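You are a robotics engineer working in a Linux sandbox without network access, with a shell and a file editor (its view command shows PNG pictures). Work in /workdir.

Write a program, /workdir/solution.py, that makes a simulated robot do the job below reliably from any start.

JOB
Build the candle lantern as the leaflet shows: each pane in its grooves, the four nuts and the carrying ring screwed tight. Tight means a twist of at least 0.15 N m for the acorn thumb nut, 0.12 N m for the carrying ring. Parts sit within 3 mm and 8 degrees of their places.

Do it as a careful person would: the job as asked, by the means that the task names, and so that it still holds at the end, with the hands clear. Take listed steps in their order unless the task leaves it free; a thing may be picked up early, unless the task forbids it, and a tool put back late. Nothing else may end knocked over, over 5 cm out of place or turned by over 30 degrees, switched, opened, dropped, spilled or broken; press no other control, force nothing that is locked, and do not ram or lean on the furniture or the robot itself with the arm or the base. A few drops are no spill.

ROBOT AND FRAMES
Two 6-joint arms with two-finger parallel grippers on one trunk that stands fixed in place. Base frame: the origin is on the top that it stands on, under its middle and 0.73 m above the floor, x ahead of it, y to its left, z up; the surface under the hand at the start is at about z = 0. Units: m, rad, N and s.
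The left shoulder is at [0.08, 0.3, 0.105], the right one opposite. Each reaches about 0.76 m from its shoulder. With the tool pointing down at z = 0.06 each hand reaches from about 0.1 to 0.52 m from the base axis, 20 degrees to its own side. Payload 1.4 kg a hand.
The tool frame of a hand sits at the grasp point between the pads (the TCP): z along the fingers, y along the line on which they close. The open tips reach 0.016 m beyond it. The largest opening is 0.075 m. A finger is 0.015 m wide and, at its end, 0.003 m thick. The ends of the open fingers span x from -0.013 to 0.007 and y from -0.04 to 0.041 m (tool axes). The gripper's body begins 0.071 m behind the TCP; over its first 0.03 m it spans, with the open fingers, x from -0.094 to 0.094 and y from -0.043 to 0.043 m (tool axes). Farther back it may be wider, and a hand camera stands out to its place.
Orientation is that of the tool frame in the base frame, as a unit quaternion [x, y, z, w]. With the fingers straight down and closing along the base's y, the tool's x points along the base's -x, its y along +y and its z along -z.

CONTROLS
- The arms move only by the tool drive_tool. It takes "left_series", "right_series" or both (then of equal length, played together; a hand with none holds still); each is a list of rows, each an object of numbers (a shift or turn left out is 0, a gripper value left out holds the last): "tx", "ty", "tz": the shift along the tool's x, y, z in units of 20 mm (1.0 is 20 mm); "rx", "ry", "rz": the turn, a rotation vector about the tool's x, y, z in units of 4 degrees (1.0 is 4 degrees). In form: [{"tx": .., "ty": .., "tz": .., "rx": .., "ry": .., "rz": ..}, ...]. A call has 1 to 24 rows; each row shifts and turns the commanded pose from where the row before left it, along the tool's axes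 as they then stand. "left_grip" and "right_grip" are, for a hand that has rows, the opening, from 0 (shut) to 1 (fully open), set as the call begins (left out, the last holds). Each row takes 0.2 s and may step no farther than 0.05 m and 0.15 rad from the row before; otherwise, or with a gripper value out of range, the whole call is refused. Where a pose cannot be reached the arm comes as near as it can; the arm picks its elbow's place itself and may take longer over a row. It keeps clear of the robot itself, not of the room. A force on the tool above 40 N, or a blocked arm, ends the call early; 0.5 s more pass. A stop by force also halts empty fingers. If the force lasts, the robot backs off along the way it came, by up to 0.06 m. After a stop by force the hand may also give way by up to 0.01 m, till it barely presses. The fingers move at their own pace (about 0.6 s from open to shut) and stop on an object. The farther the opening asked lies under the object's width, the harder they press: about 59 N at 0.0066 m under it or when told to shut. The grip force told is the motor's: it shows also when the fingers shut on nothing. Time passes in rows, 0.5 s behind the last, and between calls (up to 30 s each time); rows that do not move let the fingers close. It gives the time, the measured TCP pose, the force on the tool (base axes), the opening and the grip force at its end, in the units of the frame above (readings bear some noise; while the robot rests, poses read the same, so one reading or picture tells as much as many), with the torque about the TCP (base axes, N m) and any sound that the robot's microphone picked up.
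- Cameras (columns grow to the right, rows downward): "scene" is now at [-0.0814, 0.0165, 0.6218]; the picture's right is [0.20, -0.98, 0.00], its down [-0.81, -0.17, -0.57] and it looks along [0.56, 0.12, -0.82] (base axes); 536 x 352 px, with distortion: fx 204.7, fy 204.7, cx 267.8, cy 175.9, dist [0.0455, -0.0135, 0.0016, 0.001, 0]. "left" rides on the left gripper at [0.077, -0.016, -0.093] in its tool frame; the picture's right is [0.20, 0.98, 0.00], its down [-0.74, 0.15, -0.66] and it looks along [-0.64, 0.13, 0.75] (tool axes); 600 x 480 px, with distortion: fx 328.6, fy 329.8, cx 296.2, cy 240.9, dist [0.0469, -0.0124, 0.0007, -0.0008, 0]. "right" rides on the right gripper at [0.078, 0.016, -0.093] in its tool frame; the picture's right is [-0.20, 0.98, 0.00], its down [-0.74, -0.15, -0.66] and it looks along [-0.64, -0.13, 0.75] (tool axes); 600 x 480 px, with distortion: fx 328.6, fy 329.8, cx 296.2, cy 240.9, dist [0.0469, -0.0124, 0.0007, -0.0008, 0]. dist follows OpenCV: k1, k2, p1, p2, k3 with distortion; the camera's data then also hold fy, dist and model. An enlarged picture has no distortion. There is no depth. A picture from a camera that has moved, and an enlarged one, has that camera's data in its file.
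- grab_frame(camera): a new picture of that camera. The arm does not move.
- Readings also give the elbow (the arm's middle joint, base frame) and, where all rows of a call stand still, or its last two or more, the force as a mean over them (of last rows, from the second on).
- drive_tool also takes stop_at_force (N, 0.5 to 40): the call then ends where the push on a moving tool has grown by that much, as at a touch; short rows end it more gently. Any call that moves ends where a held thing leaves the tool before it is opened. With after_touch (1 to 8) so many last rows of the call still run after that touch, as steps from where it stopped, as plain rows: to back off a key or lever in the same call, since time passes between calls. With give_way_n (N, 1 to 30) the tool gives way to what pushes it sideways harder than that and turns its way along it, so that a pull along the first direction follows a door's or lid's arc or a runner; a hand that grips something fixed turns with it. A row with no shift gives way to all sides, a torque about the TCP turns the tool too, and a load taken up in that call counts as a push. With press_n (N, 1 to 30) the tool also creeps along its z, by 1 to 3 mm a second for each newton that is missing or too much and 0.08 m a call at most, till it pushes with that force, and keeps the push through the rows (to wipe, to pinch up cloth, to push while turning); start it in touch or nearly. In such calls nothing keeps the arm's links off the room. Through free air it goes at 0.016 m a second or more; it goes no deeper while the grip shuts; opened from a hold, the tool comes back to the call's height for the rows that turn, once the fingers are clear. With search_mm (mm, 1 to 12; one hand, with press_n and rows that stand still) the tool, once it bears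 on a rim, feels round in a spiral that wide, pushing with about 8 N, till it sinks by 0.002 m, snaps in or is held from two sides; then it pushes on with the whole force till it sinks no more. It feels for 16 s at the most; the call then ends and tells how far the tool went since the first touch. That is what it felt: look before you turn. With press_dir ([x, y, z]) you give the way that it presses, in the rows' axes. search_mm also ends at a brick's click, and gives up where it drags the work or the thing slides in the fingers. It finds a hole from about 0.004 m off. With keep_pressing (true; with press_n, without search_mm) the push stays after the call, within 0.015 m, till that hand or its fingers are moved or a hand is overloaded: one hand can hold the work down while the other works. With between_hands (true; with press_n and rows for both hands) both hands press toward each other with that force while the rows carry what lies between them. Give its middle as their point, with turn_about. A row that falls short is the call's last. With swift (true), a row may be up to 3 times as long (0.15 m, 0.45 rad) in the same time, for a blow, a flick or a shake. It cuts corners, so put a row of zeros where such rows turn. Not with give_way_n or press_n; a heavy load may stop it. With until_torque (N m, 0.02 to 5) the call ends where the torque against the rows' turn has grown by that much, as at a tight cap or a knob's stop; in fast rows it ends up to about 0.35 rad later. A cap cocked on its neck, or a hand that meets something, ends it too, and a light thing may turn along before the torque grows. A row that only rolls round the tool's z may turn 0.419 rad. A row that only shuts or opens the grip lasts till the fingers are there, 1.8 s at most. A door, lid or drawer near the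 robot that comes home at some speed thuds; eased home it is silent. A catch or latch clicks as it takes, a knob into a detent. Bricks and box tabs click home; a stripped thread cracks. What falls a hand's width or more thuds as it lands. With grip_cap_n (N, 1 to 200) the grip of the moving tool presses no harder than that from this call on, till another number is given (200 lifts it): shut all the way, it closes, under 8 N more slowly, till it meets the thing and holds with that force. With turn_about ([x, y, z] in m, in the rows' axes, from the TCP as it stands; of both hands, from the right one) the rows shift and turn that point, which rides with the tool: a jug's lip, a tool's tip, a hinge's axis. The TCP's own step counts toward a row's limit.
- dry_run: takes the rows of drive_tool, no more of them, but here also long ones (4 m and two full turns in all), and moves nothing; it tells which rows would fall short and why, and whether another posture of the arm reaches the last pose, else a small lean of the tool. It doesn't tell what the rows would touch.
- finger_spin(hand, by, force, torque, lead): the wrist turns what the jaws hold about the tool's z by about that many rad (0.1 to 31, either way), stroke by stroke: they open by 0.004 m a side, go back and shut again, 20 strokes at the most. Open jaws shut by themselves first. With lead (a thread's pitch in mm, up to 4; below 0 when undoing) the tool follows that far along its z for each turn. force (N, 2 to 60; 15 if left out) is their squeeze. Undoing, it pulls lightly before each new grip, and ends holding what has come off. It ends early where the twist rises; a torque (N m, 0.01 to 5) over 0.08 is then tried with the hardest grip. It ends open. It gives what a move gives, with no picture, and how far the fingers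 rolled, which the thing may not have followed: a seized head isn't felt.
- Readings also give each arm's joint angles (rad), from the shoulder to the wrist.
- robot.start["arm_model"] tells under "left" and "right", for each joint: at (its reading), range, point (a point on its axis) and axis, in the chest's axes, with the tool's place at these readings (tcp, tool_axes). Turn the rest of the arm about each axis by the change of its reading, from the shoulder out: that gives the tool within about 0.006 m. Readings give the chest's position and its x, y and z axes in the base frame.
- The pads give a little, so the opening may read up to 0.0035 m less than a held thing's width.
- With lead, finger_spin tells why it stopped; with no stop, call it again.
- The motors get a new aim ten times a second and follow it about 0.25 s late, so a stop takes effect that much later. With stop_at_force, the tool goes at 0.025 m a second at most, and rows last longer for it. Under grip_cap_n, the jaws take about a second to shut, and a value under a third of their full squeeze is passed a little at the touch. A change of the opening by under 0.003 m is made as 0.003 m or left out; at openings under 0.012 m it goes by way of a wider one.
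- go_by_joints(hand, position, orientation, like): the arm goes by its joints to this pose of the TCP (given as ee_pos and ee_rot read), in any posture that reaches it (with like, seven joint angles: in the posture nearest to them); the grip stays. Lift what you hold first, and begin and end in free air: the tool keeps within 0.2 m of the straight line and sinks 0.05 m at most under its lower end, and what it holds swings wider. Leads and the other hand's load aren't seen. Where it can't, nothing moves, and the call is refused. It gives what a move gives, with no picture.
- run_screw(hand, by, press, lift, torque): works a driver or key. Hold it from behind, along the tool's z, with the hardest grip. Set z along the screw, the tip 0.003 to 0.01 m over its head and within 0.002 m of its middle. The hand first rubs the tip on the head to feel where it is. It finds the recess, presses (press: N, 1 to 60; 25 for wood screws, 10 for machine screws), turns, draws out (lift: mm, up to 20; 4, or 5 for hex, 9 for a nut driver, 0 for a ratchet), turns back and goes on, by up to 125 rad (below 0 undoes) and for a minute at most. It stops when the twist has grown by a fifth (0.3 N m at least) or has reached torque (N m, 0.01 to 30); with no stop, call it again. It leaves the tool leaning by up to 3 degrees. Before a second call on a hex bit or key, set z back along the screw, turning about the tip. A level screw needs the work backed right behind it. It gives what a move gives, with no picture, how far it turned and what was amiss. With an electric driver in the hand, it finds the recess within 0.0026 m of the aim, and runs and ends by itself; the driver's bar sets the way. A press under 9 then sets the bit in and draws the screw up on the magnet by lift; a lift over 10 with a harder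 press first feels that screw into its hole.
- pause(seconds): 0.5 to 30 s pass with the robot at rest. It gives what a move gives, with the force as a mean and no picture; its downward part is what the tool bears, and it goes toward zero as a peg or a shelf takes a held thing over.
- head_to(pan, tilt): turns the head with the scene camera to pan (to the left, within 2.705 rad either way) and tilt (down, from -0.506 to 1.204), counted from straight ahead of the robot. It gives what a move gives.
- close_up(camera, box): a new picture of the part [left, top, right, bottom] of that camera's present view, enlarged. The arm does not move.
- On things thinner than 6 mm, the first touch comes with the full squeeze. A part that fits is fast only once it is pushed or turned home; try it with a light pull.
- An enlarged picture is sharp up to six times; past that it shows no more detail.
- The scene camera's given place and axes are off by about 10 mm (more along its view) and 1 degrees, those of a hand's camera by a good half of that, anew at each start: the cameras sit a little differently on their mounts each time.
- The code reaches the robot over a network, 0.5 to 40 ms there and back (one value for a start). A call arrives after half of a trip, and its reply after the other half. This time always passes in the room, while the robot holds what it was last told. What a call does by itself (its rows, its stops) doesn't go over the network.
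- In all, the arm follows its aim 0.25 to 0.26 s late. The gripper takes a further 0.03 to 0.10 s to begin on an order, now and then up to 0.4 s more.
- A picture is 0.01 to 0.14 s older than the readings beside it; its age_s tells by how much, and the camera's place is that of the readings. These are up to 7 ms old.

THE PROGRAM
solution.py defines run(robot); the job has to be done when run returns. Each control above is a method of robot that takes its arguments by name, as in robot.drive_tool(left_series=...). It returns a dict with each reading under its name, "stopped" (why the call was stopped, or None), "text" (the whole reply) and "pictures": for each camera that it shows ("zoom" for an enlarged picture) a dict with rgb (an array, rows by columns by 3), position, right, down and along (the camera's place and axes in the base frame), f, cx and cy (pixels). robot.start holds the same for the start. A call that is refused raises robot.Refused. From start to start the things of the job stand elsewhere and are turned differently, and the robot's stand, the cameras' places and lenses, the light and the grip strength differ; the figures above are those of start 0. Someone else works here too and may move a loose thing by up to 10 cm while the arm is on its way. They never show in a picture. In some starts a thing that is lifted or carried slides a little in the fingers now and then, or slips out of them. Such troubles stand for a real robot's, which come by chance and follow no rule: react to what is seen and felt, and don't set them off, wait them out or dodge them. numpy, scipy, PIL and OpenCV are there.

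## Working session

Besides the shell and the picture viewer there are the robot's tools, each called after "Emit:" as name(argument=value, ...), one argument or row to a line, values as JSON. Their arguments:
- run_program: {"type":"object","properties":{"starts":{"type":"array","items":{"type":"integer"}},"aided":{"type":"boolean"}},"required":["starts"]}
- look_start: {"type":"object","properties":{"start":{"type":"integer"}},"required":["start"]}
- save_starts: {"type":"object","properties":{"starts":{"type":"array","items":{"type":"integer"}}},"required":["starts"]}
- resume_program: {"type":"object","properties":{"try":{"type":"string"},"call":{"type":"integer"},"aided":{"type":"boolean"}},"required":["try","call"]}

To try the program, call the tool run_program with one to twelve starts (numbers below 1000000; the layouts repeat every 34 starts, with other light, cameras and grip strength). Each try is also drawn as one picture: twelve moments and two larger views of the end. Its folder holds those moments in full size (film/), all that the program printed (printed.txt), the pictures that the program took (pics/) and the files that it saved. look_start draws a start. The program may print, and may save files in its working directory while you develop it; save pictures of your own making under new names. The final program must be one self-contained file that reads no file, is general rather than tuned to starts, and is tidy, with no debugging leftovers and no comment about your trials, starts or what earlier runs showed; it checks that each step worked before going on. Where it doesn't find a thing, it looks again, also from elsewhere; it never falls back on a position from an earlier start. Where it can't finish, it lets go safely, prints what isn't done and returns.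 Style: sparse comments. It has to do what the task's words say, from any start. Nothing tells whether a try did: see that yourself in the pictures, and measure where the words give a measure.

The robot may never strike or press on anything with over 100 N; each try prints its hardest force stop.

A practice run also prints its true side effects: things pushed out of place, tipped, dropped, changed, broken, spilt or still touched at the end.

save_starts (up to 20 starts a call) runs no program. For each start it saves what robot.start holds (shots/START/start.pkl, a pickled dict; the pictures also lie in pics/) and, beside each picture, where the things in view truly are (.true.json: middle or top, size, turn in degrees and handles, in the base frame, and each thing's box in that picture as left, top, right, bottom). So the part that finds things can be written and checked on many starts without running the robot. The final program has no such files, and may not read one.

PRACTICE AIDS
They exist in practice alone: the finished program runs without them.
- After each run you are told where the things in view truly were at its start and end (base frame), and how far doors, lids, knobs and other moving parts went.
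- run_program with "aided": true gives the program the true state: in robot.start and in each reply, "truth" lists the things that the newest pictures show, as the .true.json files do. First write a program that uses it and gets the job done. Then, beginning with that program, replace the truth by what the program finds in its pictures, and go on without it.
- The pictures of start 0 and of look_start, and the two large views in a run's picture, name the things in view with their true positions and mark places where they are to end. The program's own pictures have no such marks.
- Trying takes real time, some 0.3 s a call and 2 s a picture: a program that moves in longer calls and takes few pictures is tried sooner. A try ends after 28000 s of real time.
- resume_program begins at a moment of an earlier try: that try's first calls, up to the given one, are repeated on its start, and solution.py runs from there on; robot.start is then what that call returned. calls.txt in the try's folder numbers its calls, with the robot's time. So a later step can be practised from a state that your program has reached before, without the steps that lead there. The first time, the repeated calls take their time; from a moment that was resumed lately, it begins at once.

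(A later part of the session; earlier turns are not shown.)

```bash
cd /workdir && cat src/40_arm.py && cat dev/fake.py
```

```text
# -------------------------------------------------------------------- arms

OPEN = 0.075
ROW_KEYS, ROW_UNITS = ("tx", "ty", "tz", "rx", "ry", "rz"), spread(20, 20, 20, 4, 4, 4)
# Standard deviations of joint offsets, joint give under weight, the shoulder's place and the camera's mount.
ARM_ERRORS = np.r_[DEG * np.array([0.7, 0.7, 0.7, 2.5, 2.5, 2.5]),
                   0, 0.002, 0.003, 0.012, 0.02, 0, spread(5, 5, 3, 0.6, 0.6, 0.6), spread(3.5, 3.5, 7, 0.5, 0.5, 0.5)]
REACH = np.array([1, 1, 0.6, 0.08, 0.08, 0.04])
HEAD_ERRORS = spread(6, 6, 12, 0.8, 0.8, 0.8)
MASSES = (1, 0.9, (0, 0, 0.13)), (2, 0.9, (-0.05, 0, 0.13)), (3, 0.75, (0, 0, 0.07)), (5, 0.7, (0, 0, 0.07))


class Lost(Trouble):
    """A thing is not where it was thought to be."""


def gripper(side, hand, gap, headroom=0):
    """Pose, shape and safety margin of a gripper's parts; headroom is granted under the fingers."""
    fingers = [(shift(z=headroom) @ hand @ shift(y=s * gap / 2), FINGERS[s], 0) for s in (1, -1)]
    return [(hand, HANDS[side], 0.002)] + fingers


class Camera:
    def __init__(self, robot, name, frame):
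        self.robot, self.name, self.frame = robot, name, frame
        self.whole = View(robot.start["pictures"][name], frame)
        self.told = self.whole.told

    def sees(self, points, border=3):
        local = apply(inv(self.frame.pose), points)
        return (local[..., 2] > 0.03) & self.whole.inside(self.whole.pixel(local), border)

    def take(self, box=None):
        if box is None:
            picture = self.robot.grab_frame(camera=self.name)["pictures"][self.name]
        else:
            picture = self.robot.close_up(camera=self.name, box=[int(b) for b in box])["pictures"]["zoom"]
        view = View(picture, self.frame)
        self.told = view.told
        return view

    def look(self, points=None):
        """A picture, enlarged as far as these points allow."""
        seen = () if points is None else points[self.sees(points, -20)]
        if len(seen) < 2:
            return self.take()
        uv, size = self.whole.project(seen), self.whole.size
        share = max(((np.ptp(uv, axis=0) * 1.1 + 16) / size).max(), 1 / 6)
        if share > 0.8:
            return self.take()
        corner = np.clip((uv.min(0) + uv.max(0) - share * size) / 2, 0, size * (1 - share))
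        return self.take(np.r_[corner, corner + share * size])


class Arm:
    """One arm. Poses are true ones as far as known; joint angles are those of the motors."""

    def __init__(self, robot, name, side):
        self.robot, self.name, self.side = robot, name, side
        self.errors = np.zeros(len(ARM_ERRORS))
        self.hand = Frame(name + " hand", shape=HANDS[side])
        self.fingers = [Frame("finger", parent=self.hand, shape=FINGERS[s]) for s in (1, -1)]
        self.links = [Frame("link", shape=shape) for shape in ARM_LINKS.values()]
        self.pedestal = Frame("pedestal", SHOULDER[side], shape=PEDESTAL)
        self.bodies = [self.hand, *self.fingers, *self.links]
        self.grasp = Frame("grasp", parent=self.hand)
        self.camera = Camera(robot, name, Frame(name + " camera", parent=self.hand))
        self.load, self.held_gap = None, 0
        self.fix = np.eye(4)
        self.read(robot.start)
        self.mount = inv(chain(side, self.q)[-1]) @ self.camera.told
        self.camera.frame.T = self.mount
        self.aim, self.lag = self.q, np.zeros(6)

    def bend(self, q, errors):
        frames, torque = chain(self.side, q), np.zeros(np.shape(q))
        for link, mass, centre in MASSES:
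            point = frames[link][..., :3, :3] @ centre + frames[link][..., :3, 3]
            for k in range(1, link + 1):
                lever, axis = point - frames[k][..., :3, 3], frames[k][..., :3, JOINT_AXES[k]]
                torque[..., k] += 9.8 * mass * (lever[..., 0] * axis[..., 1] - lever[..., 1] * axis[..., 0])
        return errors[..., :6] + errors[..., 6:12] * torque

    def seat(self, errors):
        return SHOULDER[self.side] @ from_twist(errors[..., 12:18]) @ inv(SHOULDER[self.side])

    def frames(self, q, errors=None):
        errors = self.errors if errors is None else errors
        seat = self.seat(errors)
        return [seat @ T for T in chain(self.side, q + self.bend(q, errors))]

    def joints(self, poses):
        true = joints_for(self.side, inv(self.seat(self.errors)) @ poses)
        return true - self.bend(true - self.errors[:6], self.errors)

    def update(self, q):
        self.q = q
        frames = self.frames(q)
        self.hand.T = self.fix @ frames[-1]
        for link, k in zip(self.links, ARM_LINKS):
            link.T = frames[k]

    def read(self, reply):
        pose = shift(*reply[self.name + "_ee_pos"])
        pose[:3, :3] = Rotation.from_quat(reply[self.name + "_ee_rot"]).as_matrix()
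        self.update(joints_for(self.side, pose))
        self.gap = reply[self.name + "_finger_gap"]
        self.squeeze = reply[self.name + "_finger_force"]
        self.force = np.array(reply[self.name + "_ft_force"])
        self.torque = np.array(reply[self.name + "_ft_torque"])
        for finger, side in zip(self.fingers, (1, -1)):
            finger.T = shift(y=side * self.gap / 2)

    def snapshot(self, points):
        """A view that stays where it was taken when the arm moves on."""
        view = self.camera.look(points)
        view.frame = Frame("eye", self.camera.frame.pose)
        return view

    def trust(self):
        """Keeps what a fit found for the hand's pose, until the arm travels on."""
        self.fix = self.hand.T @ inv(self.frames(self.q)[-1])

    def unload(self):
        part, self.load = self.load, None
        if part.parent is self.grasp:
            part.attach(None)
        self.grasp.T = np.eye(4)
        return part

    def send(self, path, gap=None, **options):
        """Plays one row for each set of joint angles; tells whether the call was stopped."""
        for first in range(0, len(path), 24):
            part = path[first:first + 24]
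            pose, rows = chain(self.side, self.aim)[-1], []
            for goal in chain(self.side, np.array(part))[-1]:
                step = to_twist(inv(pose) @ goal).round(4)  # the controller's resolution
                rows.append(dict(zip(ROW_KEYS, (step / ROW_UNITS).tolist())))
                pose = pose @ from_twist(step)
            options[self.name + "_series"] = rows
            if gap is not None:
                options[self.name + "_grip"] = float(np.clip(gap / OPEN, 0, 1))
            reply = self.robot.drive_tool(**options)
            self.read(reply)
            stopped = reply["stopped"] or ("out of reach" in reply["text"] and "out of reach")
            self.aim = self.q if stopped else joints_for(self.side, pose)
            if self.load and (self.gap < self.held_gap - 0.0025 or self.squeeze < 0.5):
                raise Lost(f"the {self.unload().name} slipped out of the fingers")
            if stopped:
                return stopped
        return None

    def play(self, path, pace=1.0, **options):
        """Follows a dense joint path with a soft start and end."""
        path = np.r_[[self.aim], path]
        poses = chain(self.side, path)[-1]
        steps = to_twist(inv(poses[:-1]) @ poses[1:])
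        length = np.max([norm(steps[:, :3]) / 0.045, norm(steps[:, 3:]) / 0.135, abs(np.diff(path, axis=0)).max(1) / 0.2], 0)
        length = np.r_[0, np.cumsum(length / pace + 1e-9)]
        count = int(length[-1] + min(1.5, 2 * length[-1])) + 1
        share = np.minimum(1, (np.minimum(np.arange(count), np.arange(count)[::-1]) + 1) / 2.6)
        while share.max() / share.sum() * length[-1] > 1:
            share = np.insert(share, len(share) // 2, 1)
        at = np.cumsum(share) / share.sum() * length[-1]
        return self.send(np.column_stack([np.interp(at, length, column) for column in path.T]), **options)

    def follow(self, poses, pace=0.3, **options):
        return self.play(self.joints(inv(self.fix) @ poses) + self.lag, pace, **options)

    @property
    def commanded(self):
        return self.fix @ self.frames(self.aim - self.lag)[-1]

    def glide(self, goal, pace=0.3, **options):
        """Moves the tool straight to the goal."""
        return self.follow(between(self.commanded, goal, np.linspace(0, 1, 21)[1:]), pace, **options)

    def settle(self, goal, within=0.0008, tries=3, tips=None):
        """Goes to the goal through free air and makes up for friction and sag; tips are points in the tool's frame."""
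        if norm(to_twist(inv(goal) @ self.commanded) * REACH) > within / 2:
            self.glide(goal)
        for attempt in range(tries):
            miss = norm(to_twist(inv(goal) @ self.hand.pose) * REACH)
            log("settle", self.name, mmdeg(to_twist(inv(goal) @ self.hand.pose)), self.lag * 1000)
            if tips is not None:
                miss = max(miss / 3, norm((apply(goal, tips) - apply(self.hand.pose, tips))[:, :2]).max())
            if miss < within:
                break
            self.lag += (0.9 if miss > 0.002 else 0.55) * (self.aim - self.q - self.lag)
            self.send([self.joints(inv(self.fix) @ goal) + self.lag])

    def grip(self, gap, force=200, rows=2):
        self.send(np.tile(self.aim, (rows, 1)), gap, grip_cap_n=force)

    def clearance(self, q, points, gap=None, load=None, headroom=0):
        """How far the arm keeps from the points, the table and itself; load is a shape and its pose in the hand."""
        frames = self.frames(q)
        ends = gripper(self.side, frames[-1], self.gap if gap is None else gap, headroom)
        if load is not None:
            ends.append((frames[-1] @ load[1], load[0], 0))
        with_pedestal = np.r_[points, apply(self.pedestal.pose, FENCE.cloud)]
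        room = [shape.nearest(frames[k], points) - 0.008 for k, shape in ARM_LINKS.items()]
        room = [np.min(room, 0) * FAR / (FAR - 0.008)]
        for T, shape, margin in ends:
            corners = apply(T, shape.corners)
            room += [shape.nearest(T, with_pedestal) - margin, corners[..., 2].min(1) - margin,
                     ARM_LINKS[1].distance(apply(inv(frames[1]), corners)).min(1)]
        room += [apply(frames[k], ARM_LINKS[k].corners)[..., 2].min(1) - 0.02 for k in (2, 3)]
        return np.min(room, 0)


class Calibration:
    """Finds the errors of the arms and of the scene camera from sightings of the base."""

    def __init__(self, arms, head, base):
        self.arms, self.head, self.base = arms, head, base
        self.sightings, self.mounts = [], []
        self.places = []
        self.head_error = np.zeros(6)
        self.base_moved()

    def base_moved(self):
        self.places.append(np.r_[self.base.T[:2, 3], yaw_of(self.base.T)])

    @staticmethod
    def weight(information, floor):
        return np.linalg.cholesky(np.linalg.inv(np.linalg.inv(information + np.eye(6)) + np.diag(floor ** 2))).T

    def add_mount(self, arm, information):
        self.mounts.append((arm, arm.camera.frame.T, self.weight(information, spread(0.2, 0.2, 0.5, 0.1, 0.1, 0.1))))

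    def add(self, arm, information):
        """Notes where a camera (the scene's without an arm) was fitted to be, relative to the base."""
        camera = arm.camera if arm else self.head
        self.sightings.append((arm, arm.q if arm else None, len(self.places) - 1, inv(self.base.pose) @ camera.frame.pose,
                               self.weight(information, spread(0.4, 0.4, 0.5, 0.08, 0.08, 0.08))))

    def split(self, x):
        n = len(ARM_ERRORS)
        return {arm: x[..., k * n:k * n + n] for k, arm in enumerate(self.arms)}, x[..., 2 * n:2 * n + 6], x[..., 2 * n + 6:]

    def misses(self, x):
        errors, head, places = self.split(x)
        bases = flat(places[:, 0::3], places[:, 1::3], places[:, 2::3])
        out = []
        for owner in (*self.arms, None):
            some = [s for s in self.sightings if s[0] is owner]
            if not some:
                continue
            _, q, place, seen, weight = map(np.array, zip(*some))
            if owner:
                e = errors[owner]
                camera = owner.frames(q, e[:, None])[-1] @ (owner.mount @ from_twist(e[:, 18:]))[:, None]
            else:
                camera = (self.head.told @ from_twist(head))[:, None]
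            out.append((weight @ to_twist(inv(bases[:, place] @ seen) @ camera)[..., None])[..., 0])
        for arm, seen, weight in self.mounts:
            out.append((to_twist(inv(seen) @ arm.mount @ from_twist(errors[arm][:, 18:])) @ weight.T)[:, None])
        return np.concatenate(out, 1)

    def solve(self):
        sigma = np.r_[ARM_ERRORS, ARM_ERRORS, HEAD_ERRORS, np.tile([0.05, 0.05, 0.3], len(self.places))]
        x = np.concatenate([arm.errors for arm in self.arms] + [self.head_error] + self.places)
        mean = np.r_[np.zeros(len(x) - 3 * len(self.places)), np.ravel(self.places)]
        for tolerance in (100, 20, 5, 4):
            misses = self.misses(x + np.r_[np.zeros((1, len(x))), np.diag(sigma * 1e-3)])
            trust = 1 / np.sqrt(1 + np.sum(misses[0] ** 2, 1, keepdims=True) / tolerance ** 2)
            J = ((misses[1:] - misses[0]) * trust * 1e3).reshape(len(x), -1)
            gradient = J @ (misses[0] * trust).ravel() + (x - mean) / np.maximum(sigma, 1e-9)
            x = x - sigma * np.linalg.solve(J @ J.T + np.eye(len(x)), gradient)
        errors, self.head_error, places = self.split(x)
        self.places = list(places.reshape(-1, 3))
        self.base.T = flat(*self.places[-1])
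        self.head.frame.T = self.head.told @ from_twist(self.head_error)
        for arm in self.arms:
            arm.errors, arm.fix = errors[arm], np.eye(4)
            arm.camera.frame.T = arm.mount @ from_twist(arm.errors[18:])
            arm.update(arm.q)
        return norm(misses[0])
"""Kinematic dry run of the whole program with perfect sight."""
from lay import *
import lib,time,sys,os,traceback
VERB=os.environ.get('V');OUT=[]
def log(*a,**k):
    if a[0]=='TROUBLE' and sum('!!' in o for o in OUT)>1:raise SystemError(a[1])
    if VERB and a[0] not in('settle','miss','peck','stroke','slot','gripped','at grip'):print(*[round(float(x),2) if isinstance(x,(float,np.floating)) else x for x in a])
    if a[0]=='plan':OUT.append('%s%s%.1f'%(a[1][:2],a[3][0].upper(),a[2]))
    if a[0]=='passes':OUT[-1]+='>%.1f'%a[1]
    if a[0]=='relocate':OUT.append('(mv %s %.1f)'%(a[1],a[2]))
    if a[0]=='drag':OUT.append('(drag %d,%d)'%(1000*norm(a[1]-B[0].base.T[:2,3]),wrap(a[2]*DEG-yaw_of(B[0].base.T))/DEG))
    if a[0]=='site':OUT.append('site%.2f'%a[1])
    if a[0]=='strokes':OUT.append('s%d'%a[3])
    if a[0]=='TROUBLE':OUT.append('!!'+str(a[1]))
lib.log=log;lib.mmdeg=lambda x:np.r_[x[:3]*1000,x[3:]/DEG];B=[None]
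class Robot:
    def __init__(s,n):s.start=pickle.load(open(f'/workdir/shots/{n}/start.pkl','rb'));s.t=0;s.turned={}
def send(arm,path,gap=None,**o):
    b=B[0];b.robot.t+=.5+.2*len(path);arm.aim=np.array(path[-1]);arm.update(arm.aim)
    if slack(arm.side,np.array(path)).min()<-.02:OUT.append('!!slack%.2f'%slack(arm.side,np.array(path)).min())
    if len(path)>1 and norm(path[0]-path[-1])>1e-6:
        P=cloud_of(b.other(arm).bodies+[b.mast]);c=arm.clearance(np.array(path),P).min()
        near=apply(arm.hand.pose,[0,0,.005]);P=cloud_of([f for f in b.things if f is not arm.load]);fr=arm.frames(np.array(path))
        c2=min(HANDS[arm.side].nearest(fr[-1],P).min(),*[sh.nearest(fr[k],P).min() for k,sh in ARM_LINKS.items()])
        st=[f.name for f in traceback.extract_stack()]
        if (c<-.001 or c2<.002) and 'drag' not in st:OUT.append('<%s %s>'%('.'.join(st[-5:-2]),limits(b,arm,np.array(path),arm.gap,[],0,True)))
    if gap is not None:
        if gap==0:
            p=apply(arm.hand.pose,[0,0,.005]);f=min(b.things,key=lambda f:norm(cloud_of([f])-p).min()-.02*(f.name in('ring','nut','socket','candle')))
            gap=.0055 if f.name=='base' else HOLDS[f.name].width if f.name in HOLDS else 0
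        arm.gap=gap;arm.squeeze=10
        for finger,side in zip(arm.fingers,(1,-1)):finger.T=shift(y=side*gap/2)
Arm.send=send
_sw=Strokes.swing
def swing(s,angle,pace,**o):
    if o and s.turned>2*PI*1.8:s.turned=2*PI*6;return 'stop'
    return _sw(s,angle,pace,**o)
Strokes.swing=swing
def inspect(b,arm,doubt,limit):
    if not b.watching and limit<.0005:b.watching=b.watch(b.other(arm),arm.load.pose[:3,3],np.cross([0,0,1],unit(arm.hand.pose[:3,1])))
    return True
def grooves(b,post):
    m=apply(post.pose,post.shape.core);b.watch(b.left if m[Y]>0 else b.right,m,post.pose[:3,Z],.7);post.T=post.T@FOUR_WAYS[b.rng.integers(4)];post.shape=SHAPES['grooved post']
Builder.locate=lambda *a:None;Builder.inspect=inspect;Builder.sits=lambda *a:True;Builder.find_grooves=grooves
Builder.survey=lambda b:[b.park(a) for a in b.arms]
def limits(b,arm,q,gap,ignore,headroom=.008,other=False):
    frames=arm.frames(q);R={}
    for name,points in [(f.name,cloud_of([f])) for f in b.things+[b.mast]+b.other(arm).bodies*other if f not in ignore and f is not arm.load]+[('fence',apply(a.pedestal.pose,FENCE.cloud)) for a in b.arms]:
        for k,shape in ARM_LINKS.items():
            if name!='fence':R['L%d-'%k+name]=min(R.get('L%d-'%k+name,1),((shape.nearest(frames[k],points)-.008)*FAR/(FAR-.008)).min())
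        for n,(T,shape,m) in zip('hff',gripper(arm.side,frames[-1],gap,headroom)):R[n+'-'+name]=min(R.get(n+'-'+name,1),(shape.nearest(T,points)-m).min())
    for n,(T,shape,m) in zip('hff',gripper(arm.side,frames[-1],gap,headroom)):
        c=apply(T,shape.corners);R[n+'-table']=c[...,2].min()-m;R[n+'-self']=ARM_LINKS[1].distance(apply(inv(frames[1]),c)).min()
    return ' '.join('%s%+d'%(k,round(v*1000)) for k,v in R.items() if v<.007)
def why(b,part,poses,top=HOVER,turns=STILL):
    W=tool_ways(part.name,poses,top,turns);W=W[downward(W)]
    for arm in b.arms:
        q=arm.joints(W);c=comfort(arm.side,q);e=b.ease(arm,W,HOLDS[part.name].gap,[part]);ks=np.flatnonzero(c>.2);ks=ks[np.argsort(-e[ks])]
        print('   ',arm.name,len(ks),*['| e%.2f c%.2f t%d h%d %s'%(e[k],c[k],np.arccos(-W[k,0,2,2])/DEG,np.arctan2(W[k,0,1,2],W[k,0,0,2])/DEG,limits(b,arm,q[k],HOLDS[part.name].gap,[part])) for k in ks[np.unique(np.int32(np.array([0,.1,.5])*len(ks)))[:len(ks)]]])
_f=Builder.fetch
def fetch(b,part,seats,top,turns=STILL):
    try:return _f(b,part,seats,top,turns)
    except Trouble as t:
        if os.environ.get('W') and 'no arm' in str(t):
            print(t,'part',part.pose[:2,3].round(2),round(yaw_of(part.pose)/DEG),'base',b.base.T[:2,3].round(2),round(yaw_of(b.base.T)/DEG),'seat',(b.base.pose@seats[0])[:2,3].round(2))
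            why(b,part,part.pose@HOLDS[part.name].symmetry);why(b,part,b.base.pose@seats,top,turns);raise SystemError
        raise
Builder.fetch=fetch
_r=Bench.route
def route(b,arm,goal,gap):
    p=_r(b,arm,goal,gap)
    if p is None and os.environ.get('W'):print('NO ROUTE',OUT[-1],arm.name,arm.q.round(2),goal.round(2),limits(b,arm,arm.q[None],gap,[],0,True),'/',limits(b,arm,goal[None],gap,[],0,True),arm.frames(goal)[-1][:3,2:].T.round(2).ravel())
    return p
Bench.route=route
def world(d,spin=0):
    v,th,D=load(d);b=B[0]=Builder(Robot(d.split('start')[-1]))
    for a in b.arms:a.update(b.parking(a));a.aim=a.q
    b.base=[t for t in th if t.name=='base'][0];F=Finder(v,[])
    th=[t for t in th if t.name not in('ring','pane')];F.known+=th
    b.things=th+F.find_leaflet()+F.find_rack(SLOTS)+F.find('ring',1);b.base.T=b.base.T@turn(Z,spin*DEG);OUT.clear()
    return b
if __name__=='__main__':
  for d in PANOS:
    n=d.split('start')[-1]
    if n not in sys.argv[1:]:continue
    b=world(d,float(os.environ.get('SPIN',0)));t0=time.process_time();before=draw(b.things,n)
    import signal;signal.signal(signal.SIGALRM,lambda *a:1/0);signal.alarm(int(os.environ.get('T',100)))
    try:b.build()
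    except SystemError:pass
    except Exception:OUT.append(traceback.format_exc()[-int(os.environ.get('TB',300)):])
    print(n,' '.join(OUT),'sim %ds cpu %ds'%(b.robot.t,time.process_time()-t0),flush=True)
```

```bash
cd /workdir && cat src/75_fit.py src/77_screw.py
```

```text
# ------------------------------------------------------------ fitting parts

# How far built-in parts can lie from their places.
SEATED_PLAY = {"post": spread(0.5, 0.5, 0.1, 0.3, 0.3, 3), "roof": spread(0.5, 0.5, 0.3, 0.1, 0.1, 0.4)}
# The points of a part that have to meet their guides, where that is not just its middle.
GUIDED = {"pane": np.array([(-PANE_HALF, 0, 0), (PANE_HALF, 0, 0)]), "roof": CORNERS[:, :3, 3]}
# Where to aim in each try, along and across the tool's heading: a part that is held up slides away from the wrist.
PECKS = MM * np.array([(-0.8, 0), (-1, 0), (-1, 0.8), (-1, -0.8), (-2, 0), (0.3, 0), (-1, 1.6), (-1, -1.6), (-3, 0), (1.3, 0)])


def guided(part):
    return GUIDED.get(part.name, np.zeros((1, 3)))


class Fitter(Handler):
    """Lines held parts up by sight and lowers them into their seats. Places are poses in the base's frame."""

    def lantern(self):
        """The built-in parts by which the cameras find the lantern."""
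        return [self.base] + self.seated("post") + self.seated("roof")

    def watch(self, observer, point, across, dip=0.2):
        """Brings the free hand's camera to where it best sees a shift of the point across its view."""
        holder = self.other(observer)
        q = self.vantages(observer, point, (0.15, 0.32), 5000)
        eyes = (observer.frames(q)[-1] @ observer.camera.frame.T)[:, :3, 3]
        rays = unit(point - eyes)
        rating = (-abs(rays @ across) - abs(rays[:, 2] + dip) - 1.5 * norm(point - eyes)
                  - 0.15 * norm((q - observer.q) * LEVERS))
        best = np.argsort(-rating)[:200]
        swept = [cloud_of(holder.bodies[:3] + holder.links[2:]) - [0, 0, h] for h in (-0.025, 0.05, 0.1, 0.15)]
        best = best[observer.clearance(q[best], np.vstack([self.obstacles(observer)] + swept)) > 0.02][:40]
        solids = Solids([f for f in self.bodies() if f not in observer.bodies])
        marks = point + [(0, 0, h) for h in (-0.04, -0.025, -0.01, 0.01, 0.03)]
        for k in best:
            rating[k] += 2 * np.mean(solids.cast(eyes[k], marks)[0] > norm(marks - eyes[k]) - 0.025)
        if len(best):
            self.travel(observer, q[best[rating[best].argmax()]])
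        return len(best) > 0

    def inspect(self, arm, doubt, limit):
        """Fits the held part and the lantern in the pictures, from more sides until the doubt is under the limit."""
        part, observer, lantern = arm.load, self.other(arm), self.lantern()
        focus, points = part.pose[:3, 3], cloud_of(lantern + [part])
        near = points[norm(points - focus) < 0.11]
        views = [arm.camera.look(np.r_[near, cloud_of([part])]), self.head.look(points)]
        if self.watching and observer.camera.sees(focus, 40):
            views.append(observer.snapshot(near))
        for attempt in range(3):
            free = {arm.grasp: doubt * HOLDS[part.name].play, arm.hand: 2 * doubt * HAND_DOUBT,
                    self.base: freedom(self.base, doubt, 0.5 * doubt), self.head.frame: 0.4 * HAND_DOUBT,
                    **{view.frame: 4 * HAND_DOUBT for view in views[2:]},
                    **{f: SEATED_PLAY[f.name] for f in lantern[1:]}}
            fit = Fit(views, [[part], lantern], free, self.bodies())
            size, direction = max((fit.doubt(part, self.base, p) for p in apply(part.pose, guided(part))), key=lambda d: d[0])
            good = min(fit.quality(part), fit.quality(*lantern)) > 0.5
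            log("inspect", part.name, [round(fit.quality(*g, view=v), 2) for g in ([part], lantern) for v in views], size * 1000,
                *map(mmdeg, (fit.x * fit.sigmas).reshape(-1, 6)[:3]), fit=fit, views=views)
            if (good and size < limit) or attempt == 2 or not self.watch(observer, focus, direction):
                break
            self.watching = True
            fit.undo()
            views.append(observer.snapshot(near))
        fit.undo(*([self.head.frame] if good else fit.frames))
        arm.trust()
        return good

    def miss(self, arm, place):
        """How far the held part's guided points lie from where they belong: sideways and upward."""
        off = apply(inv(self.base.pose) @ arm.load.pose, guided(arm.load)) - apply(place, guided(arm.load))
        log("miss", mmdeg(to_twist(inv(self.base.pose @ place) @ arm.load.pose)), arm.force)
        return norm(off[:, :2]).max(), off[:, Z].max()

    def look_again(self, arm, doubt, limit):
        if not self.inspect(arm, doubt, limit) and not self.inspect(arm, 5, limit):
            raise Lost(f"the {arm.load.name} or the lantern is not where it was")

    def line_up(self, arm, place, doubt, limit, within):
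        """Holds the part at this place in free air, and looks until it hangs there."""
        for attempt in range(3):
            self.hover(arm, place, within)
            self.look_again(arm, doubt, limit)
            if self.miss(arm, place)[0] < within:
                return
            doubt = 0.7
        self.hover(arm, place, within)

    def hover(self, arm, place, within):
        tips = apply(arm.grasp.T @ arm.load.T, guided(arm.load))
        arm.settle(self.hand_for(arm, self.base.pose @ place), 0.8 * within, 5, tips)

    def lower(self, arm, place, pace=0.1, **options):
        """Moves the part to this place; tells how far it stays off."""
        arm.glide(self.hand_for(arm, self.base.pose @ place), pace, **options)
        sideways, upward = self.miss(arm, place)
        return max(0.7 * sideways, upward)

    def heading(self, arm):
        return unit((inv(self.base.pose) @ arm.hand.pose)[:3, Z] * [1, 1, 0])

    def enter(self, arm, seat, entry, limit, depths):
        """Brings the held part into the guide that it meets at the entry height, feeling whether it is held up."""
        self.line_up(arm, above(seat, entry + 0.014), 2, limit, 0.008)
        ahead = self.heading(arm)
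        for along, across in PECKS * limit / 0.0003:
            aim = shift(*along * ahead + across * np.cross([0, 0, 1], ahead)) @ above(seat, entry)
            self.line_up(arm, above(aim, 0.005), 0.7, limit, 3 * limit)
            log("peck", along * 1000, across * 1000)
            if all(self.lower(arm, above(aim, -depth)) < 0.0025 + max(0, depth - entry) for depth in depths):
                return
            self.lower(arm, above(aim, 0.007))
        raise Trouble(f"the {arm.load.name} does not go in")

    def grooves_at(self, seat):
        """The pane's seat as the two posts really stand, and half the distance between the grooves' floors."""
        marks = np.vstack([apply(inv(seat) @ f.T, [(0.0075, 0, POST_LENGTH), (0, 0.0075, POST_LENGTH)]) for f in self.seated("post")])
        nominal = np.array([(-1, 0), (1, 0)]) * (ROD_AT - 0.0075)
        a, b = nominal + np.clip(marks[cdist(nominal, marks[:, :2]).argmin(1), :2] - nominal, -0.0015, 0.0015)
        return seat @ flat(*(a + b) / 2, np.arctan2(*(b - a)[::-1])), norm(b - a) / 2 + 0.0025

    def enter_grooves(self, arm, seat, entry, limit):
        """Dips the pane's corner next to the wrist into its groove, leans on that and brings the other corner in."""
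        side = np.copysign(1, self.heading(arm) @ seat[:3, X])
        self.line_up(arm, above(seat, ROD_TOP + 0.012 - FLOOR), 2, limit, 0.002)
        for across in MM * np.array([0, 0, 0.8, -0.8, 1.5, -1.5]):
            slot, room = self.grooves_at(seat)
            log("slot", mmdeg(to_twist(inv(seat) @ slot)), room * 1000, side, across * 1000)
            way = [slot @ shift(side * (gap * MM - room), across, entry + height * MM) @ turn(Y, -side * lean * DEG) @ shift(side * PANE_HALF)
                   for gap, height, lean in ((1.5, 5, 5), (1.5, -4, 5), (-1, -5.5, 5), (-1, -13, 4), (0.3, -15, 0))]
            self.line_up(arm, way[0], 0.7, limit, 3 * limit)
            if all(self.lower(arm, place) < 0.0042 for place in way[1:]):
                self.look_again(arm, 1.5, 2 * limit)
                if max(self.miss(arm, way[-1])) < 0.004:
                    return slot
            self.lower(arm, above(way[0], 0.003))
        raise Trouble("the pane does not go in")

    def sits(self, part, seat, within=0.0022):
        """Checks by sight that a part that was let go lies in its seat."""
        others = [f for f in self.lantern() if f is not part]
        points, top = cloud_of(others + [part]), apply(part.pose, part.shape.corners.max(0) * [0, 0, 1])
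        views = [self.head.look(points)] + [arm.snapshot(points) for arm in self.arms if arm.camera.sees(top, 20)]
        free = {part: spread(1, 1, 2.5, 0.5, 0.5, 2), self.base: freedom(self.base, 1, 0.5), self.head.frame: 0.4 * HAND_DOUBT,
                **{view.frame: 4 * HAND_DOUBT for view in views[1:]}, **{f: SEATED_PLAY[f.name] for f in others[1:]}}
        fit = Fit(views, [[part], others], free, self.bodies())
        fit.undo(self.head.frame)
        off = to_twist(inv(seat) @ part.T)
        log("sits", part.name, fit.quality(part), mmdeg(off), fit=fit, views=views)
        if fit.quality(part) < 0.4:
            part.attach(None)
            raise Lost(f"the {part.name} is not in its place")
        return norm(off[:2]) < 0.003 and off[Z] < within

    def feel_guides(self, arm, seat):
        """Takes it that the guides hold the part upright over its seat, wherever the hand was thought to be."""
        pose = inv(self.base.pose @ seat) @ arm.load.pose
        arm.hand.T = self.hand_for(arm, self.base.pose @ seat @ flat(0, 0, yaw_of(pose), pose[2, 3]))
        arm.trust()

    def leave(self, arm, seat):
        """Lets the part go in its seat and tells whether it sits well."""
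        part = arm.load
        part.attach(self.base)
        part.T = seat
        self.let_go(arm)
        self.rise(arm, HOVER)
        return self.sits(part, seat)

    def put_home(self, arm, seat):
        """Lowers a part that is in its guides into its seat, lets go, and tries again while it does not sit well."""
        part = arm.load
        # A post's foot has to pass inside the base's rim, and then leaves the panes most room when pushed against it.
        swing = 0.016 * np.array([0, 0, 0, -1, 1, 0]) * (part.name == "post")
        outward = shift(z=POST_LENGTH) @ from_twist(swing) @ shift(z=-POST_LENGTH)
        for attempt in range(3):
            if part.name in PASSED_BY_HAND:
                if self.lower(arm, above(seat, 0.014), 0.25, stop_at_force=20) > 0.008:
                    raise Trouble(f"the {part.name} does not go home")
                self.feel_guides(arm, seat)
                self.lower(arm, above(seat @ inv(outward), 0.009))
            self.lower(arm, above(seat @ inv(outward), -0.003))
            self.lower(arm, above(seat @ outward, -0.001))
            grip = inv(part.pose) @ arm.hand.pose
            if self.leave(arm, seat):
                return
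            self.pick(arm, part, grip)
        raise Trouble(f"the {part.name} does not sit well")
# -------------------------------------------------------- screwing parts on

THREAD, PITCH = 0.006, 0.001
FIRST_TURN = turn(Z, -degrees(0, 60, 30))
STROKE_ANGLES = degrees(0, 355, 5)
# The grips for turning, an opening that clears the part all round, and the angle after which it can be gripped again.
TURNING = {"nut": (pinch([15], degrees(15, 50, 5), 7), 0.032, 1e-3),
           "ring": (hoop_pinch(degrees(40, 70, 5)), 0.058, PI / 2)}


def longest_run(good):
    """First index and length of the longest run of true values around a circle."""
    lengths = np.cumprod([np.roll(good, -k) for k in range(len(good))], 0).sum(0)
    return lengths.argmax(), lengths.max()


class Strokes:
    """Turns a part clockwise with a hand that swings to and fro between two angles about the part's axis."""

    def __init__(self, arm, part, grip, first, last, at):
        self.arm, self.part, self.grip, self.axis = arm, part, grip, part.pose
        self.first, self.last, self.at = first, last, at
        self.turned = 0
        self.depth = part.T[2, 3] - SEAT_HEIGHT[part.name]

    def swing(self, angle, pace, **options):
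        sunk = min(self.turned / (2 * PI) * PITCH, max(self.depth, 0))
        way = above(self.axis, -sunk) @ turn(Z, -np.linspace(self.at, angle, 30)) @ self.grip
        stopped = self.arm.follow(way, pace, **options)
        self.at = angle - wrap(angle + yaw_of(inv(self.axis) @ self.arm.hand.pose @ inv(self.grip)))
        return stopped

    def stroke(self, force, torque, pace, most):
        """One stroke; tells the angle after which the twist stopped it, if it did."""
        _, gap, period = TURNING[self.part.name]
        begin = self.first + (self.turned - self.first) % period
        if self.swing(begin, 1.0):
            raise Trouble(f"the hand is held up at the {self.part.name}")
        self.arm.grip(0, force)
        gripped = 0.005 < self.arm.gap < gap - 0.006
        before = self.arm.gap, self.arm.torque[2]
        stopped = gripped and self.swing(min(self.last, begin + most), pace, until_torque=torque)
        self.turned += self.at - begin
        log("stroke", force, round(before[0] * 1000, 1), round((self.at - begin) / DEG), round(self.turned / 2 / PI, 2), bool(stopped), before[1], self.arm.torque[2], self.arm.force)
        self.arm.grip(gap)
        if not gripped:
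            raise Lost(f"the fingers missed the {self.part.name}")
        return self.at - begin if stopped else np.inf

    def run_down(self):
        """Turns lightly until the part is snug, then firmly, until a light twist no longer moves it."""
        while self.turned < 2 * PI * (self.depth / PITCH + 3):
            while self.stroke(15, 0.1, 1.0, PI) < np.inf:
                self.stroke(59, 0.3, 0.3, 45 * DEG)
                if self.stroke(15, 0.1, 1.0, PI) < 25 * DEG:
                    return True
        return False


class Screwer(Fitter):
    """Starts the nuts and the ring on their threads and tightens them."""

    def start_thread(self, arm, seat):
        part = arm.load
        self.park(self.other(arm))
        arm.follow(self.hand_for(arm, self.base.pose @ above(seat, -0.002) @ turn(Z, -degrees(0, 60, 5))), 0.5, until_torque=0.15)
        self.miss(arm, seat)
        if not self.leave(arm, seat @ turn(Z, yaw_of(inv(self.base.pose @ seat) @ part.pose))):
            log("start_thread: sits badly")

    def plan_strokes(self, part):
        """The arm, the grip, the two angles of the longest stroke, and the angle at which to come and go."""
        grips, gap, period = TURNING[part.name]
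        plans = []
        for arm, grip in itertools.product(self.arms, grips):
            tools = part.pose @ turn(Z, -STROKE_ANGLES) @ grip
            ease = self.ease(arm, above(tools[:, None], np.array([-THREAD, 0])), gap, [part])
            first, count = longest_run(ease > 0.35)
            angles = STROKE_ANGLES[1] * (first + np.arange(count))
            if count > 1 and angles[-1] - angles[0] > period + 9 * DEG:
                entry = self.ease(arm, stacked(np.roll(tools, -first, 0)[:count], HOVER), gap, [part])
                worth = min(angles[-1] - angles[0], period + 20 * DEG if period > 1 else PI) - 0.3 * np.arccos(-grip[2, 2])
                plans.append((worth * (entry.max() > 0.2), arm, grip, angles[0], angles[-1], angles[entry.argmax()]))
        if not plans or max(plan[0] for plan in plans) <= 0:
            raise Trouble(f"no arm can turn the {part.name}")
        return max(plans, key=lambda plan: plan[0])[1:]

    def tighten(self, part):
        seat = flat(*part.T[:2, 3], yaw_of(part.T), SEAT_HEIGHT[part.name])
        part.T = above(seat, part.T[2, 3] - seat[2, 3])
        arm, grip, first, last, entry = self.plan_strokes(part)
        log("strokes", arm.name, np.arccos(-grip[2, 2]) / DEG, (last - first) / DEG, (entry - first) / DEG, part.T[2, 3] - seat[2, 3])
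        if not self.approach(arm, part, turn(Z, -entry) @ grip, TURNING[part.name][1]):
            raise Lost(f"the fingers missed the {part.name}")
        strokes = Strokes(arm, part, grip, first, last, entry)
        try:
            tight = strokes.run_down()
            strokes.swing(entry, 1.0)
        finally:
            part.T = above(part.T, -min(strokes.turned / (2 * PI) * PITCH, strokes.depth)) @ turn(Z, -strokes.turned)
        self.rise(arm, HOVER)
        if not (self.sits(part, seat @ turn(Z, -strokes.turned), 0.0013) and tight):
            raise Trouble(f"the {part.name} does not go tight")
```

```bash
cd /workdir && cat src/78_site.py src/80_job.py; cat dev/r3.py dev/log.py; grep -n "FENCE\|PEDESTAL\|MAST\|ARM_LINKS\|FAR =" src/20_shapes.py src/10_geom.py
```

```text
# ------------------------------------------------------ the lantern's place

class Step:
    """A step of the leaflet: its seats, each in all its equal turns, and how its parts get there."""

    def __init__(self, seats, height, guide_top, limit, turns=STILL):
        self.seats, self.limit, self.turns = above(seats, height), limit, turns
        self.entry, self.top = guide_top - height, max(ROD_TOP, guide_top) + 0.014 - height
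        depth = min(0.013, self.entry + 0.002 if len(turns) > 1 else self.entry - 0.002)
        self.depths = np.linspace(depth, 0.004, int(depth / 0.004))[::-1]


STEPS = {"socket": Step(ROUND[None], FLOOR, PEG_TOP, 0.0004),
         "candle": Step(ROUND[None], FLOOR + CUP_FLOOR, FLOOR + CUP_TOP, 0.0004),
         "post": Step(CORNERS[:, None], FLOOR, ROD_TOP, 0.0003),
         "pane": Step(SIDES[:, None] @ TWO_WAYS, FLOOR, EAVES, 0.0003),
         "roof": Step(FOUR_WAYS[None], EAVES, ROD_TOP, 0.0003),
         "nut": Step(CORNERS[:, None] @ ROUND, SEAT_HEIGHT["nut"] + THREAD, ROD_TOP, 0.0003, FIRST_TURN),
         "ring": Step(ROUND[None], SEAT_HEIGHT["ring"] + THREAD, EAVES + STUD_TOP, 0.0003, FIRST_TURN)}
WALLS = plain((-66, 66, -66, 66, 0, 150), (-25, 25, -25, 25, 150, 205))
ROD_GRIPS = (ROUND[:, None] @ pinch([70, 110], degrees(35, 60, 5), 5)).reshape(-1, 4, 4)
ROD_GAP = 0.028
DRAG_RADIUS = 0.074


@functools.cache
def hardest_tasks():
    """For each seat on the lantern's rim, the tool's ways to it that keep clear of the lantern, in the base's frame."""
    built, tasks = [Frame("base", shape=SHAPES["base"])], []
    for name, step in STEPS.items():
        parts = [Frame(name, T, shape=SHAPES[name]) for T in step.seats[:, 0]]
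        if len(parts) == 4:
            ways, points = tool_ways(name, step.seats[0], step.top, step.turns), cloud_of(built + parts[1:])
            ways = ways[downward(ways)]
            tools = ways.reshape(-1, 4, 4)
            room = [shape.nearest(T, points) - margin for side in (1, -1)
                    for T, shape, margin in gripper(side, tools, HOLDS[name].gap, 0.008)]
            ways = ways[np.min(room, 0).reshape(len(ways), -1).min(1) > 0.006]
            tasks += list(FOUR_WAYS[:, None, None] @ ways[::len(ways) // 100 + 1, [0, ways.shape[1] // 2, -1]])
        built += parts
    return tasks


def dragged(pose, rods, pulls, steps=10):
    """The poses that the base goes through when rods (given in its frame) are pulled straight."""
    poses = [np.tile(pose, (len(rods), 1, 1))]
    for _ in range(steps):
        lever = (poses[-1][:, :3, :3] @ rods[:, :3, 3:])[..., 0]
        spin = np.cross(lever, pulls / steps) / (DRAG_RADIUS ** 2 + 2 * ROD_AT ** 2)
        x, y, _ = (poses[-1][:, :3, 3] + pulls / steps - np.cross(spin, lever)).T
        poses.append(flat(x, y, yaw_of(poses[-1]) + spin[:, Z]))
    return np.stack(poses, 1)


class Arranger(Screwer):
    """Slides the base to where the arms reach all round it, and clears the table next to it."""

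    def site_rating(self, poses, least=0):
        """The ease of the hardest step with the base at any of these poses, as long as that is above the least."""
        for pose, ways in itertools.product(poses, hardest_tasks()):
            if max(comfort(side, joints_for(side, pose @ ways)).max() for side in (1, -1)) < least:
                return 0
        rating = 1
        for pose, ways in itertools.product(poses, hardest_tasks()):
            rating = min(rating, max(self.ease(arm, pose @ ways, 0.03, self.things).max() for arm in self.arms))
            if rating < least:
                return 0
        return rating

    def in_the_way(self, way):
        things = [f for f in self.things if not f.under(self.base)]
        rooms = [self.base.shape.nearest(way, cloud_of([f])) for f in things]
        return [f for f, room in zip(things, rooms) if room.min() < min(0.008, room[0] - 0.002)]

    def rod_grip(self, way, rod):
        """The ease, the arm and the grip for dragging the base along this way."""
        grips, plans = rod @ ROD_GRIPS, []
        for arm in self.arms:
            ease = self.ease(arm, backed(way[0] @ grips[:, None], np.array([0, HOVER / 2, HOVER])), ROD_GAP, ())
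            some = np.flatnonzero(ease > 0.3)
            ways = backed(way[[5, -1, -1]] @ grips[some, None], np.array([0, 0, HOVER]))
            ease[some] = np.minimum(ease[some], self.ease(arm, ways, ROD_GAP, [self.base]))
            k = np.argmax(np.minimum(ease, 0.8) - 3 * grips[:, 2, 3] + 0.05 * ease)
            plans.append((ease[k], arm, grips[k]))
        return max(plans, key=lambda plan: plan[0])

    def plan_drag(self):
        """The cheapest drag to a good place: the base's way, the things in it, the arm and its grip."""
        count = 2500
        rods = self.rng.choice(CORNERS, count)
        ways = dragged(self.base.T, rods, self.rng.normal(size=(count, 3)) * self.rng.uniform(0.01, 0.13, (count, 1)) * [1, 1, 0])
        x, y = ways[:, -1, :2, 3].T
        lengths = norm((ways[:, -1] - ways[:, 0])[:, :2, 3]) + 0.05 * abs(wrap(yaw_of(ways[:, -1]) - yaw_of(ways[:, 0])))
        best, plan = 0.5, None
        for k in np.argsort(lengths):
            if abs(x[k] - 0.265) > 0.075 or abs(y[k]) > 0.12 or lengths[k] > best:
                continue
            blockers = self.in_the_way(ways[k])
            cost = lengths[k] + sum(0.06 if f.name in HOLDS and f.name != "pane" else 1 for f in blockers)
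            least = max(0.55, 0.75 - (best - cost) / 0.4)
            rating = cost < best and self.site_rating(ways[k, -1] @ turn(Z, degrees(-5, 5, 10)), least)
            if rating:
                ease, arm, grip = self.rod_grip(ways[k], rods[k])
                if ease > 0.4:
                    best, plan = cost + 0.4 * max(0, 0.75 - rating) - 0.005, (ways[k], blockers, arm, grip)
        return plan

    def drag(self, arm, way, grip):
        base = self.base
        if self.approach(arm, base, grip, ROD_GAP, backed):
            arm.grip(0, 30)
            if 0.002 < arm.gap < 0.008:
                arm.follow(base.T @ inv(way[0]) @ way @ grip, 0.15, stop_at_force=30)
                log("dragged", arm.force, mmdeg(to_twist(inv(way[-1] @ grip) @ arm.hand.pose)))
                base.T = way[norm((way @ grip - arm.hand.pose)[:, :3, 3]).argmin()]
                arm.glide(arm.hand.pose)
            arm.grip(ROD_GAP)
        arm.glide(backed(arm.commanded, HOVER))

    def make_room(self, way, blockers=()):
        """Moves away the parts that are in the base's way or would be hard to reach once the walls are up."""
        walls = Frame("walls", way[-1], shape=WALLS)
        for part in [f for name in ("post", "roof", "nut", "ring", "socket", "candle") for f in self.loose(name)]:
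            later = 0
            if part not in blockers:
                things = self.things
                self.things = [f for f in things if f is not self.base] + [walls]
                later = max(c.ease.max() for c in self.beginnings(part))
                self.things = things
            log("room", part.name, later)
            if later < 0.4:
                self.relocate(part, max(1.3 * later, 0.2), taken=apply(way[::5], WALLS.cloud[::3]).reshape(-1, 3))

    def place_base(self):
        for attempt in range(4):
            log("site", self.site_rating([self.base.T]), self.base.T[:2, 3], yaw_of(self.base.T) / DEG)
            plan = not self.site_rating([self.base.T], 0.5 - 0.08 * attempt) and self.plan_drag()
            if not plan:
                break
            way, blockers, arm, grip = plan
            log("drag", way[-1, :2, 3], yaw_of(way[-1]) / DEG, [f.name for f in blockers], arm.name, grip[2, 3])
            self.make_room(way, blockers)
            self.drag(arm, way, grip)
            self.survey()
# ------------------------------------------------------------------ the job

class Builder(Arranger):
    def __init__(self, robot):
        super().__init__(robot)
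        self.unsure, self.tight = False, []

    def prepare(self):
        self.clear_the_view()
        self.survey()
        self.calibration = Calibration(self.arms, self.head, self.base)
        for arm in self.arms:
            self.find_mount(arm, arm.camera.whole)
        self.sight_base(None, 1)
        for arm in self.arms:
            self.calibrate(arm)
            self.park(arm)
        self.survey()

    def open_seats(self, name):
        taken = [f.T[:3, 3] for f in self.seated(name)]
        return np.concatenate([T for T in STEPS[name].seats if all(norm(T[0, :2, 3] - p[:2]) > 0.02 for p in taken)])

    def next_part(self, name):
        parts = [arm.load for arm in self.arms if arm.load] or self.loose(name)
        if not parts:
            raise Lost(f"no {name} is to be seen")
        return max(parts, key=lambda part: max(c.ease.max() for c in self.beginnings(part)) + 0.3 * self.rng.random())

    def find_grooves(self, post):
        """Looks at two faces of a lying post and turns its frame so that the grooves lie on +x and +y."""
        middle = apply(post.pose, post.shape.core)
        arm = self.left if middle[Y] > 0 else self.right
        self.watch(arm, middle, post.pose[:3, Z], 0.7)
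        view = self.locate(arm, post, 4)
        eye = unit(apply(inv(post.pose), view.frame.pose[:3, 3]) - post.shape.core)
        across, along = np.meshgrid(np.linspace(-0.008, 0.008, 33), np.linspace(0.02, 0.105, 30))
        face = np.stack([POST_HALF + 0 * across, across, along], -1)
        grooved = np.zeros(4)
        for k, T in enumerate(FOUR_WAYS):
            if T[:3, X] @ eye > 0.3:
                shade = np.log(np.median(view.sample(view.project(apply(post.pose @ T, face)))[..., 0], 0))
                steps = abs(shade[3:] - shade[:-3])
                grooved[k] = np.clip(np.log(steps[7:-7].max() / 0.25), -1, 1)
                log("groove", k, T[:3, X] @ eye, T[:3, X] @ post.pose[2, :3], steps[7:-7].max(), np.r_[steps[:5], steps[-5:]].max())
        if np.count_nonzero(grooved) < 2:
            raise Trouble("the grooves of a post cannot be seen")
        post.T = post.T @ FOUR_WAYS[np.argmax(grooved + np.roll(grooved, -1) - np.roll(grooved, -2) - np.roll(grooved, -3))]
        post.shape = SHAPES["grooved post"]
        log("grooves", grooved)

    def build_in(self, name):
        part, step = self.next_part(name), STEPS[name]
        if part.shape is SHAPES["post"]:
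            self.find_grooves(part)
        arm, seat = self.fetch(part, self.open_seats(name), step.top, step.turns)
        self.watching = False
        deep = step.top - step.entry > 0.05
        if name == "pane":
            seat = self.enter_grooves(arm, seat, step.entry, step.limit)
        else:
            if deep:
                self.line_up(arm, above(seat, step.top), 2, 0.001, 0.004)
            self.enter(arm, seat, step.entry, step.limit, step.depths)
        if name in TURNING:
            self.start_thread(arm, seat)
        else:
            self.put_home(arm, seat)
        if deep:
            self.rise(arm, step.top - HOVER)

    def recover(self):
        """Gets the hands clear and looks at everything anew."""
        for arm in self.arms:
            lowest = cloud_of(arm.fingers + [arm.load] * bool(arm.load))[:, Z].min()
            if lowest < ROD_TOP + 0.02 and arm.hand.pose[2, Z] < -0.4 and not self.is_parked(arm):
                self.rise(arm, ROD_TOP + 0.02 - lowest, 0.25)
        self.survey()

    def persist(self, action, *arguments):
        """Tries an action several times, looking at everything anew after each trouble."""
        for attempt in range(6):
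            try:
                if self.unsure:
                    self.recover()
                self.unsure = False
                action(*arguments)
                self.variety = 0
                log("done", action.__name__, done=self)
                return
            except Trouble as trouble:
                log("TROUBLE", trouble)
                self.unsure, self.variety = True, 0.5
                if attempt == 5:
                    raise

    def finished(self, name):
        return [f for f in self.seated(name) if name not in TURNING or f in self.tight]

    def advance(self, name):
        """Builds in one more part of this kind, or tightens one."""
        slack_parts = [f for f in self.seated(name) if f not in self.finished(name)]
        if slack_parts:
            self.tighten(slack_parts[0])
            self.tight.append(slack_parts[0])
        elif len(self.seated(name)) < COUNTS[name]:
            self.build_in(name)

    def build(self):
        if not self.seated("socket"):
            self.persist(self.place_base)
        for name in STEPS:
            if name == "post" and not self.seated(name):
                self.persist(self.make_room, self.base.T[None])
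            while len(self.finished(name)) < COUNTS[name]:
                self.persist(self.advance, name)
        for arm in self.arms:
            self.persist(self.park, arm)
@guarded
def run(robot):
    DUMP[0] = False
    b = Builder(robot); b.prepare()
    log("calibrated", b.misses, b.base.T[:2, 3], yaw_of(b.base.T) / DEG)
    checkpoint(b, "prepared"); DUMP[0] = True
    for name in SEATS: b.build(name)
import pickle, time, sys
np.set_printoptions(precision=2, suppress=True, linewidth=220)
np.set_printoptions(legacy='1.25')
QUIET = ["settle", "guess", "sight", "mount", "parked", "pano"]; T0 = time.time(); NLOG = [0]; ROBOT = [None]; BAD = [2]
def say(*a, **k):
    with open("log.txt", "a") as f: print(*a, file=f)
def mmdeg(x): return np.r_[x[:3] * 1000, x[3:] / DEG]
def overlay(fit, view):
    im = (255 * (view.rgb / 255) ** 0.7).astype(np.uint8)
    for t in fit.traces:
        if t.view is view:
            for p, a, f in zip(t.uv, t.agreement(), t.faint): cv2.circle(im, tuple(np.round(p * 4).astype(int)), 3, (0, 255, 255 * int(f)) if a else (255, 0, 255 * int(f)), -1, cv2.LINE_AA, 2)
    return im
def log(*a, fit=None, views=None, keep=True, done=None):
    if done: checkpoint(done, a[1])
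    if a[0] == 'TROUBLE':
        print(*a, ROBOT[0].n); BAD[0] -= 1
        if BAD[0] < 0: say(*a); raise SystemError('too many')
    NLOG[0] += 1
    if a[0] not in QUIET or (fit is not None and keep): say(f"[{NLOG[0]} c{ROBOT[0].n if ROBOT[0] else 0} {time.time() - T0:.0f}s cpu{time.process_time():.0f}]", *[round(float(x), 3) if isinstance(x, (float, np.floating)) else x for x in a], flush=True)
    if fit is not None and keep:
        views = views or list(dict.fromkeys(t.view for t in fit.traces))
        if views:
            ims = [overlay(fit, v) for v in views]; h = max(i.shape[0] for i in ims)
            cv2.imwrite(f"L{NLOG[0]:04d}_{a[0].replace(' ', '_')}.jpg", np.hstack([np.pad(i, ((0, h - i.shape[0]), (0, 0), (0, 0))) for i in ims])[..., ::-1])
class Spy:
    def __init__(s, robot): s.r = robot; s.n = 0; s.start = robot.start; s.Refused = robot.Refused; s.truth = robot.start.get("truth") or []; s.last = robot.start; ROBOT[0] = s
    def __getattr__(s, k):
        if k.startswith("__"): raise AttributeError(k)
        def call(**kw):
            r = getattr(s.r, k)(**kw); s.n += 1; s.last = r
            if r.get("truth") and r.get("pictures"): s.truth = r["truth"]
            if r.get("stopped") or "reach" in r["text"] or "sound" in r["text"].lower(): say("   !!", s.n, k, r.get("stopped"), [l for l in r["text"].split("\n") if "reach" in l or "sound" in l.lower()], flush=True)
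            return r
        return call
KINDS = dict(base="base", socket="socket", candle="wax", post="post", pane="pane", roof="roof", nut="nut", ring="ring")
def kind_of(t): return [k for k, w in KINDS.items() if w in t["name"].split()][0]
def truth_pose(t):
    k = kind_of(t); x, y, z = t["centre"]; yaw = t.get("yaw", 0) * DEG
    if k == "post": return flat(x, y, yaw + PI / 2, z) @ turn(Y, PI / 2) @ shift(z=-POST_LENGTH / 2)
    return flat(x, y, yaw, 0.006 if k == "pane" else 0)
class _P(pickle.Pickler):
    def persistent_id(s, o):
        if isinstance(o, Spy): return ("robot",)
        if isinstance(o, type) and globals().get(o.__name__) is o and o.__module__ == Frame.__module__: return ("cls", o.__name__)
        if isinstance(o, Shape):
            for n, v in globals().items():
                if v is o: return ("g", n)
                if isinstance(v, dict) and n.isupper():
                    for k, w in v.items():
                        if w is o: return ("d", n, k)
class _U(pickle.Unpickler):
    def persistent_load(s, p): return ROBOT[0] if p[0] == "robot" else globals()[p[1]] if p[0] != "d" else globals()[p[1]][p[2]]
def checkpoint(b, name):
    with open(f"ck_{ROBOT[0].n}.pkl", "wb") as f: _P(f).dump(b)
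    print(name, ROBOT[0].n, end="; ", flush=True)
def restore(run, call):
    ROBOT[0].n = call
    with open(f"/workdir/runs/{run}/ck_{call}.pkl", "rb") as f: return _U(f).load()
def guarded(f):
    def run(robot):
        import traceback
        try: f(Spy(robot))
        except Exception: print(''.join(l for l in traceback.format_exc().splitlines(True) if l.strip() and l.strip()[0] not in '~^')[-350:])
    return run
View.__getstate__ = lambda s: {k: v for k, v in s.__dict__.items() if k != "tones"}
DUMP = [False]; _fit_init = Fit.__init__
def _dumping(s, views, groups, free, others=(), *a, **kw):
    if DUMP[0] and views[0].size[0] <= 600:
        with open(f"F{NLOG[0] + 1:04d}.pkl", "wb") as f: _P(f).dump((views, groups, free, list(others)))
    _fit_init(s, views, groups, free, others, *a, **kw)
Fit.__init__ = _dumping
def load_fit(path):
    with open(path, "rb") as f: return _U(f).load()
src/20_shapes.py:5:FAR = 0.025
src/20_shapes.py:228:ARM_LINKS = {1: plain((-32, 32, -38, 38, -32, 298)),
src/20_shapes.py:231:PEDESTAL = plain((-45, 50, -48, 48, -105, 35), (-38, 38, -112, 112, -105, -100))
src/20_shapes.py:233:MAST = strut(Shape(), (-0.012, 0, 0.01), (-0.13, 0, 0.62), 0.048)
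src/20_shapes.py:234:FENCE = plain((-70, 75, -73, 73, -105, 60), (-60, 60, -135, 135, -105, -75))
```

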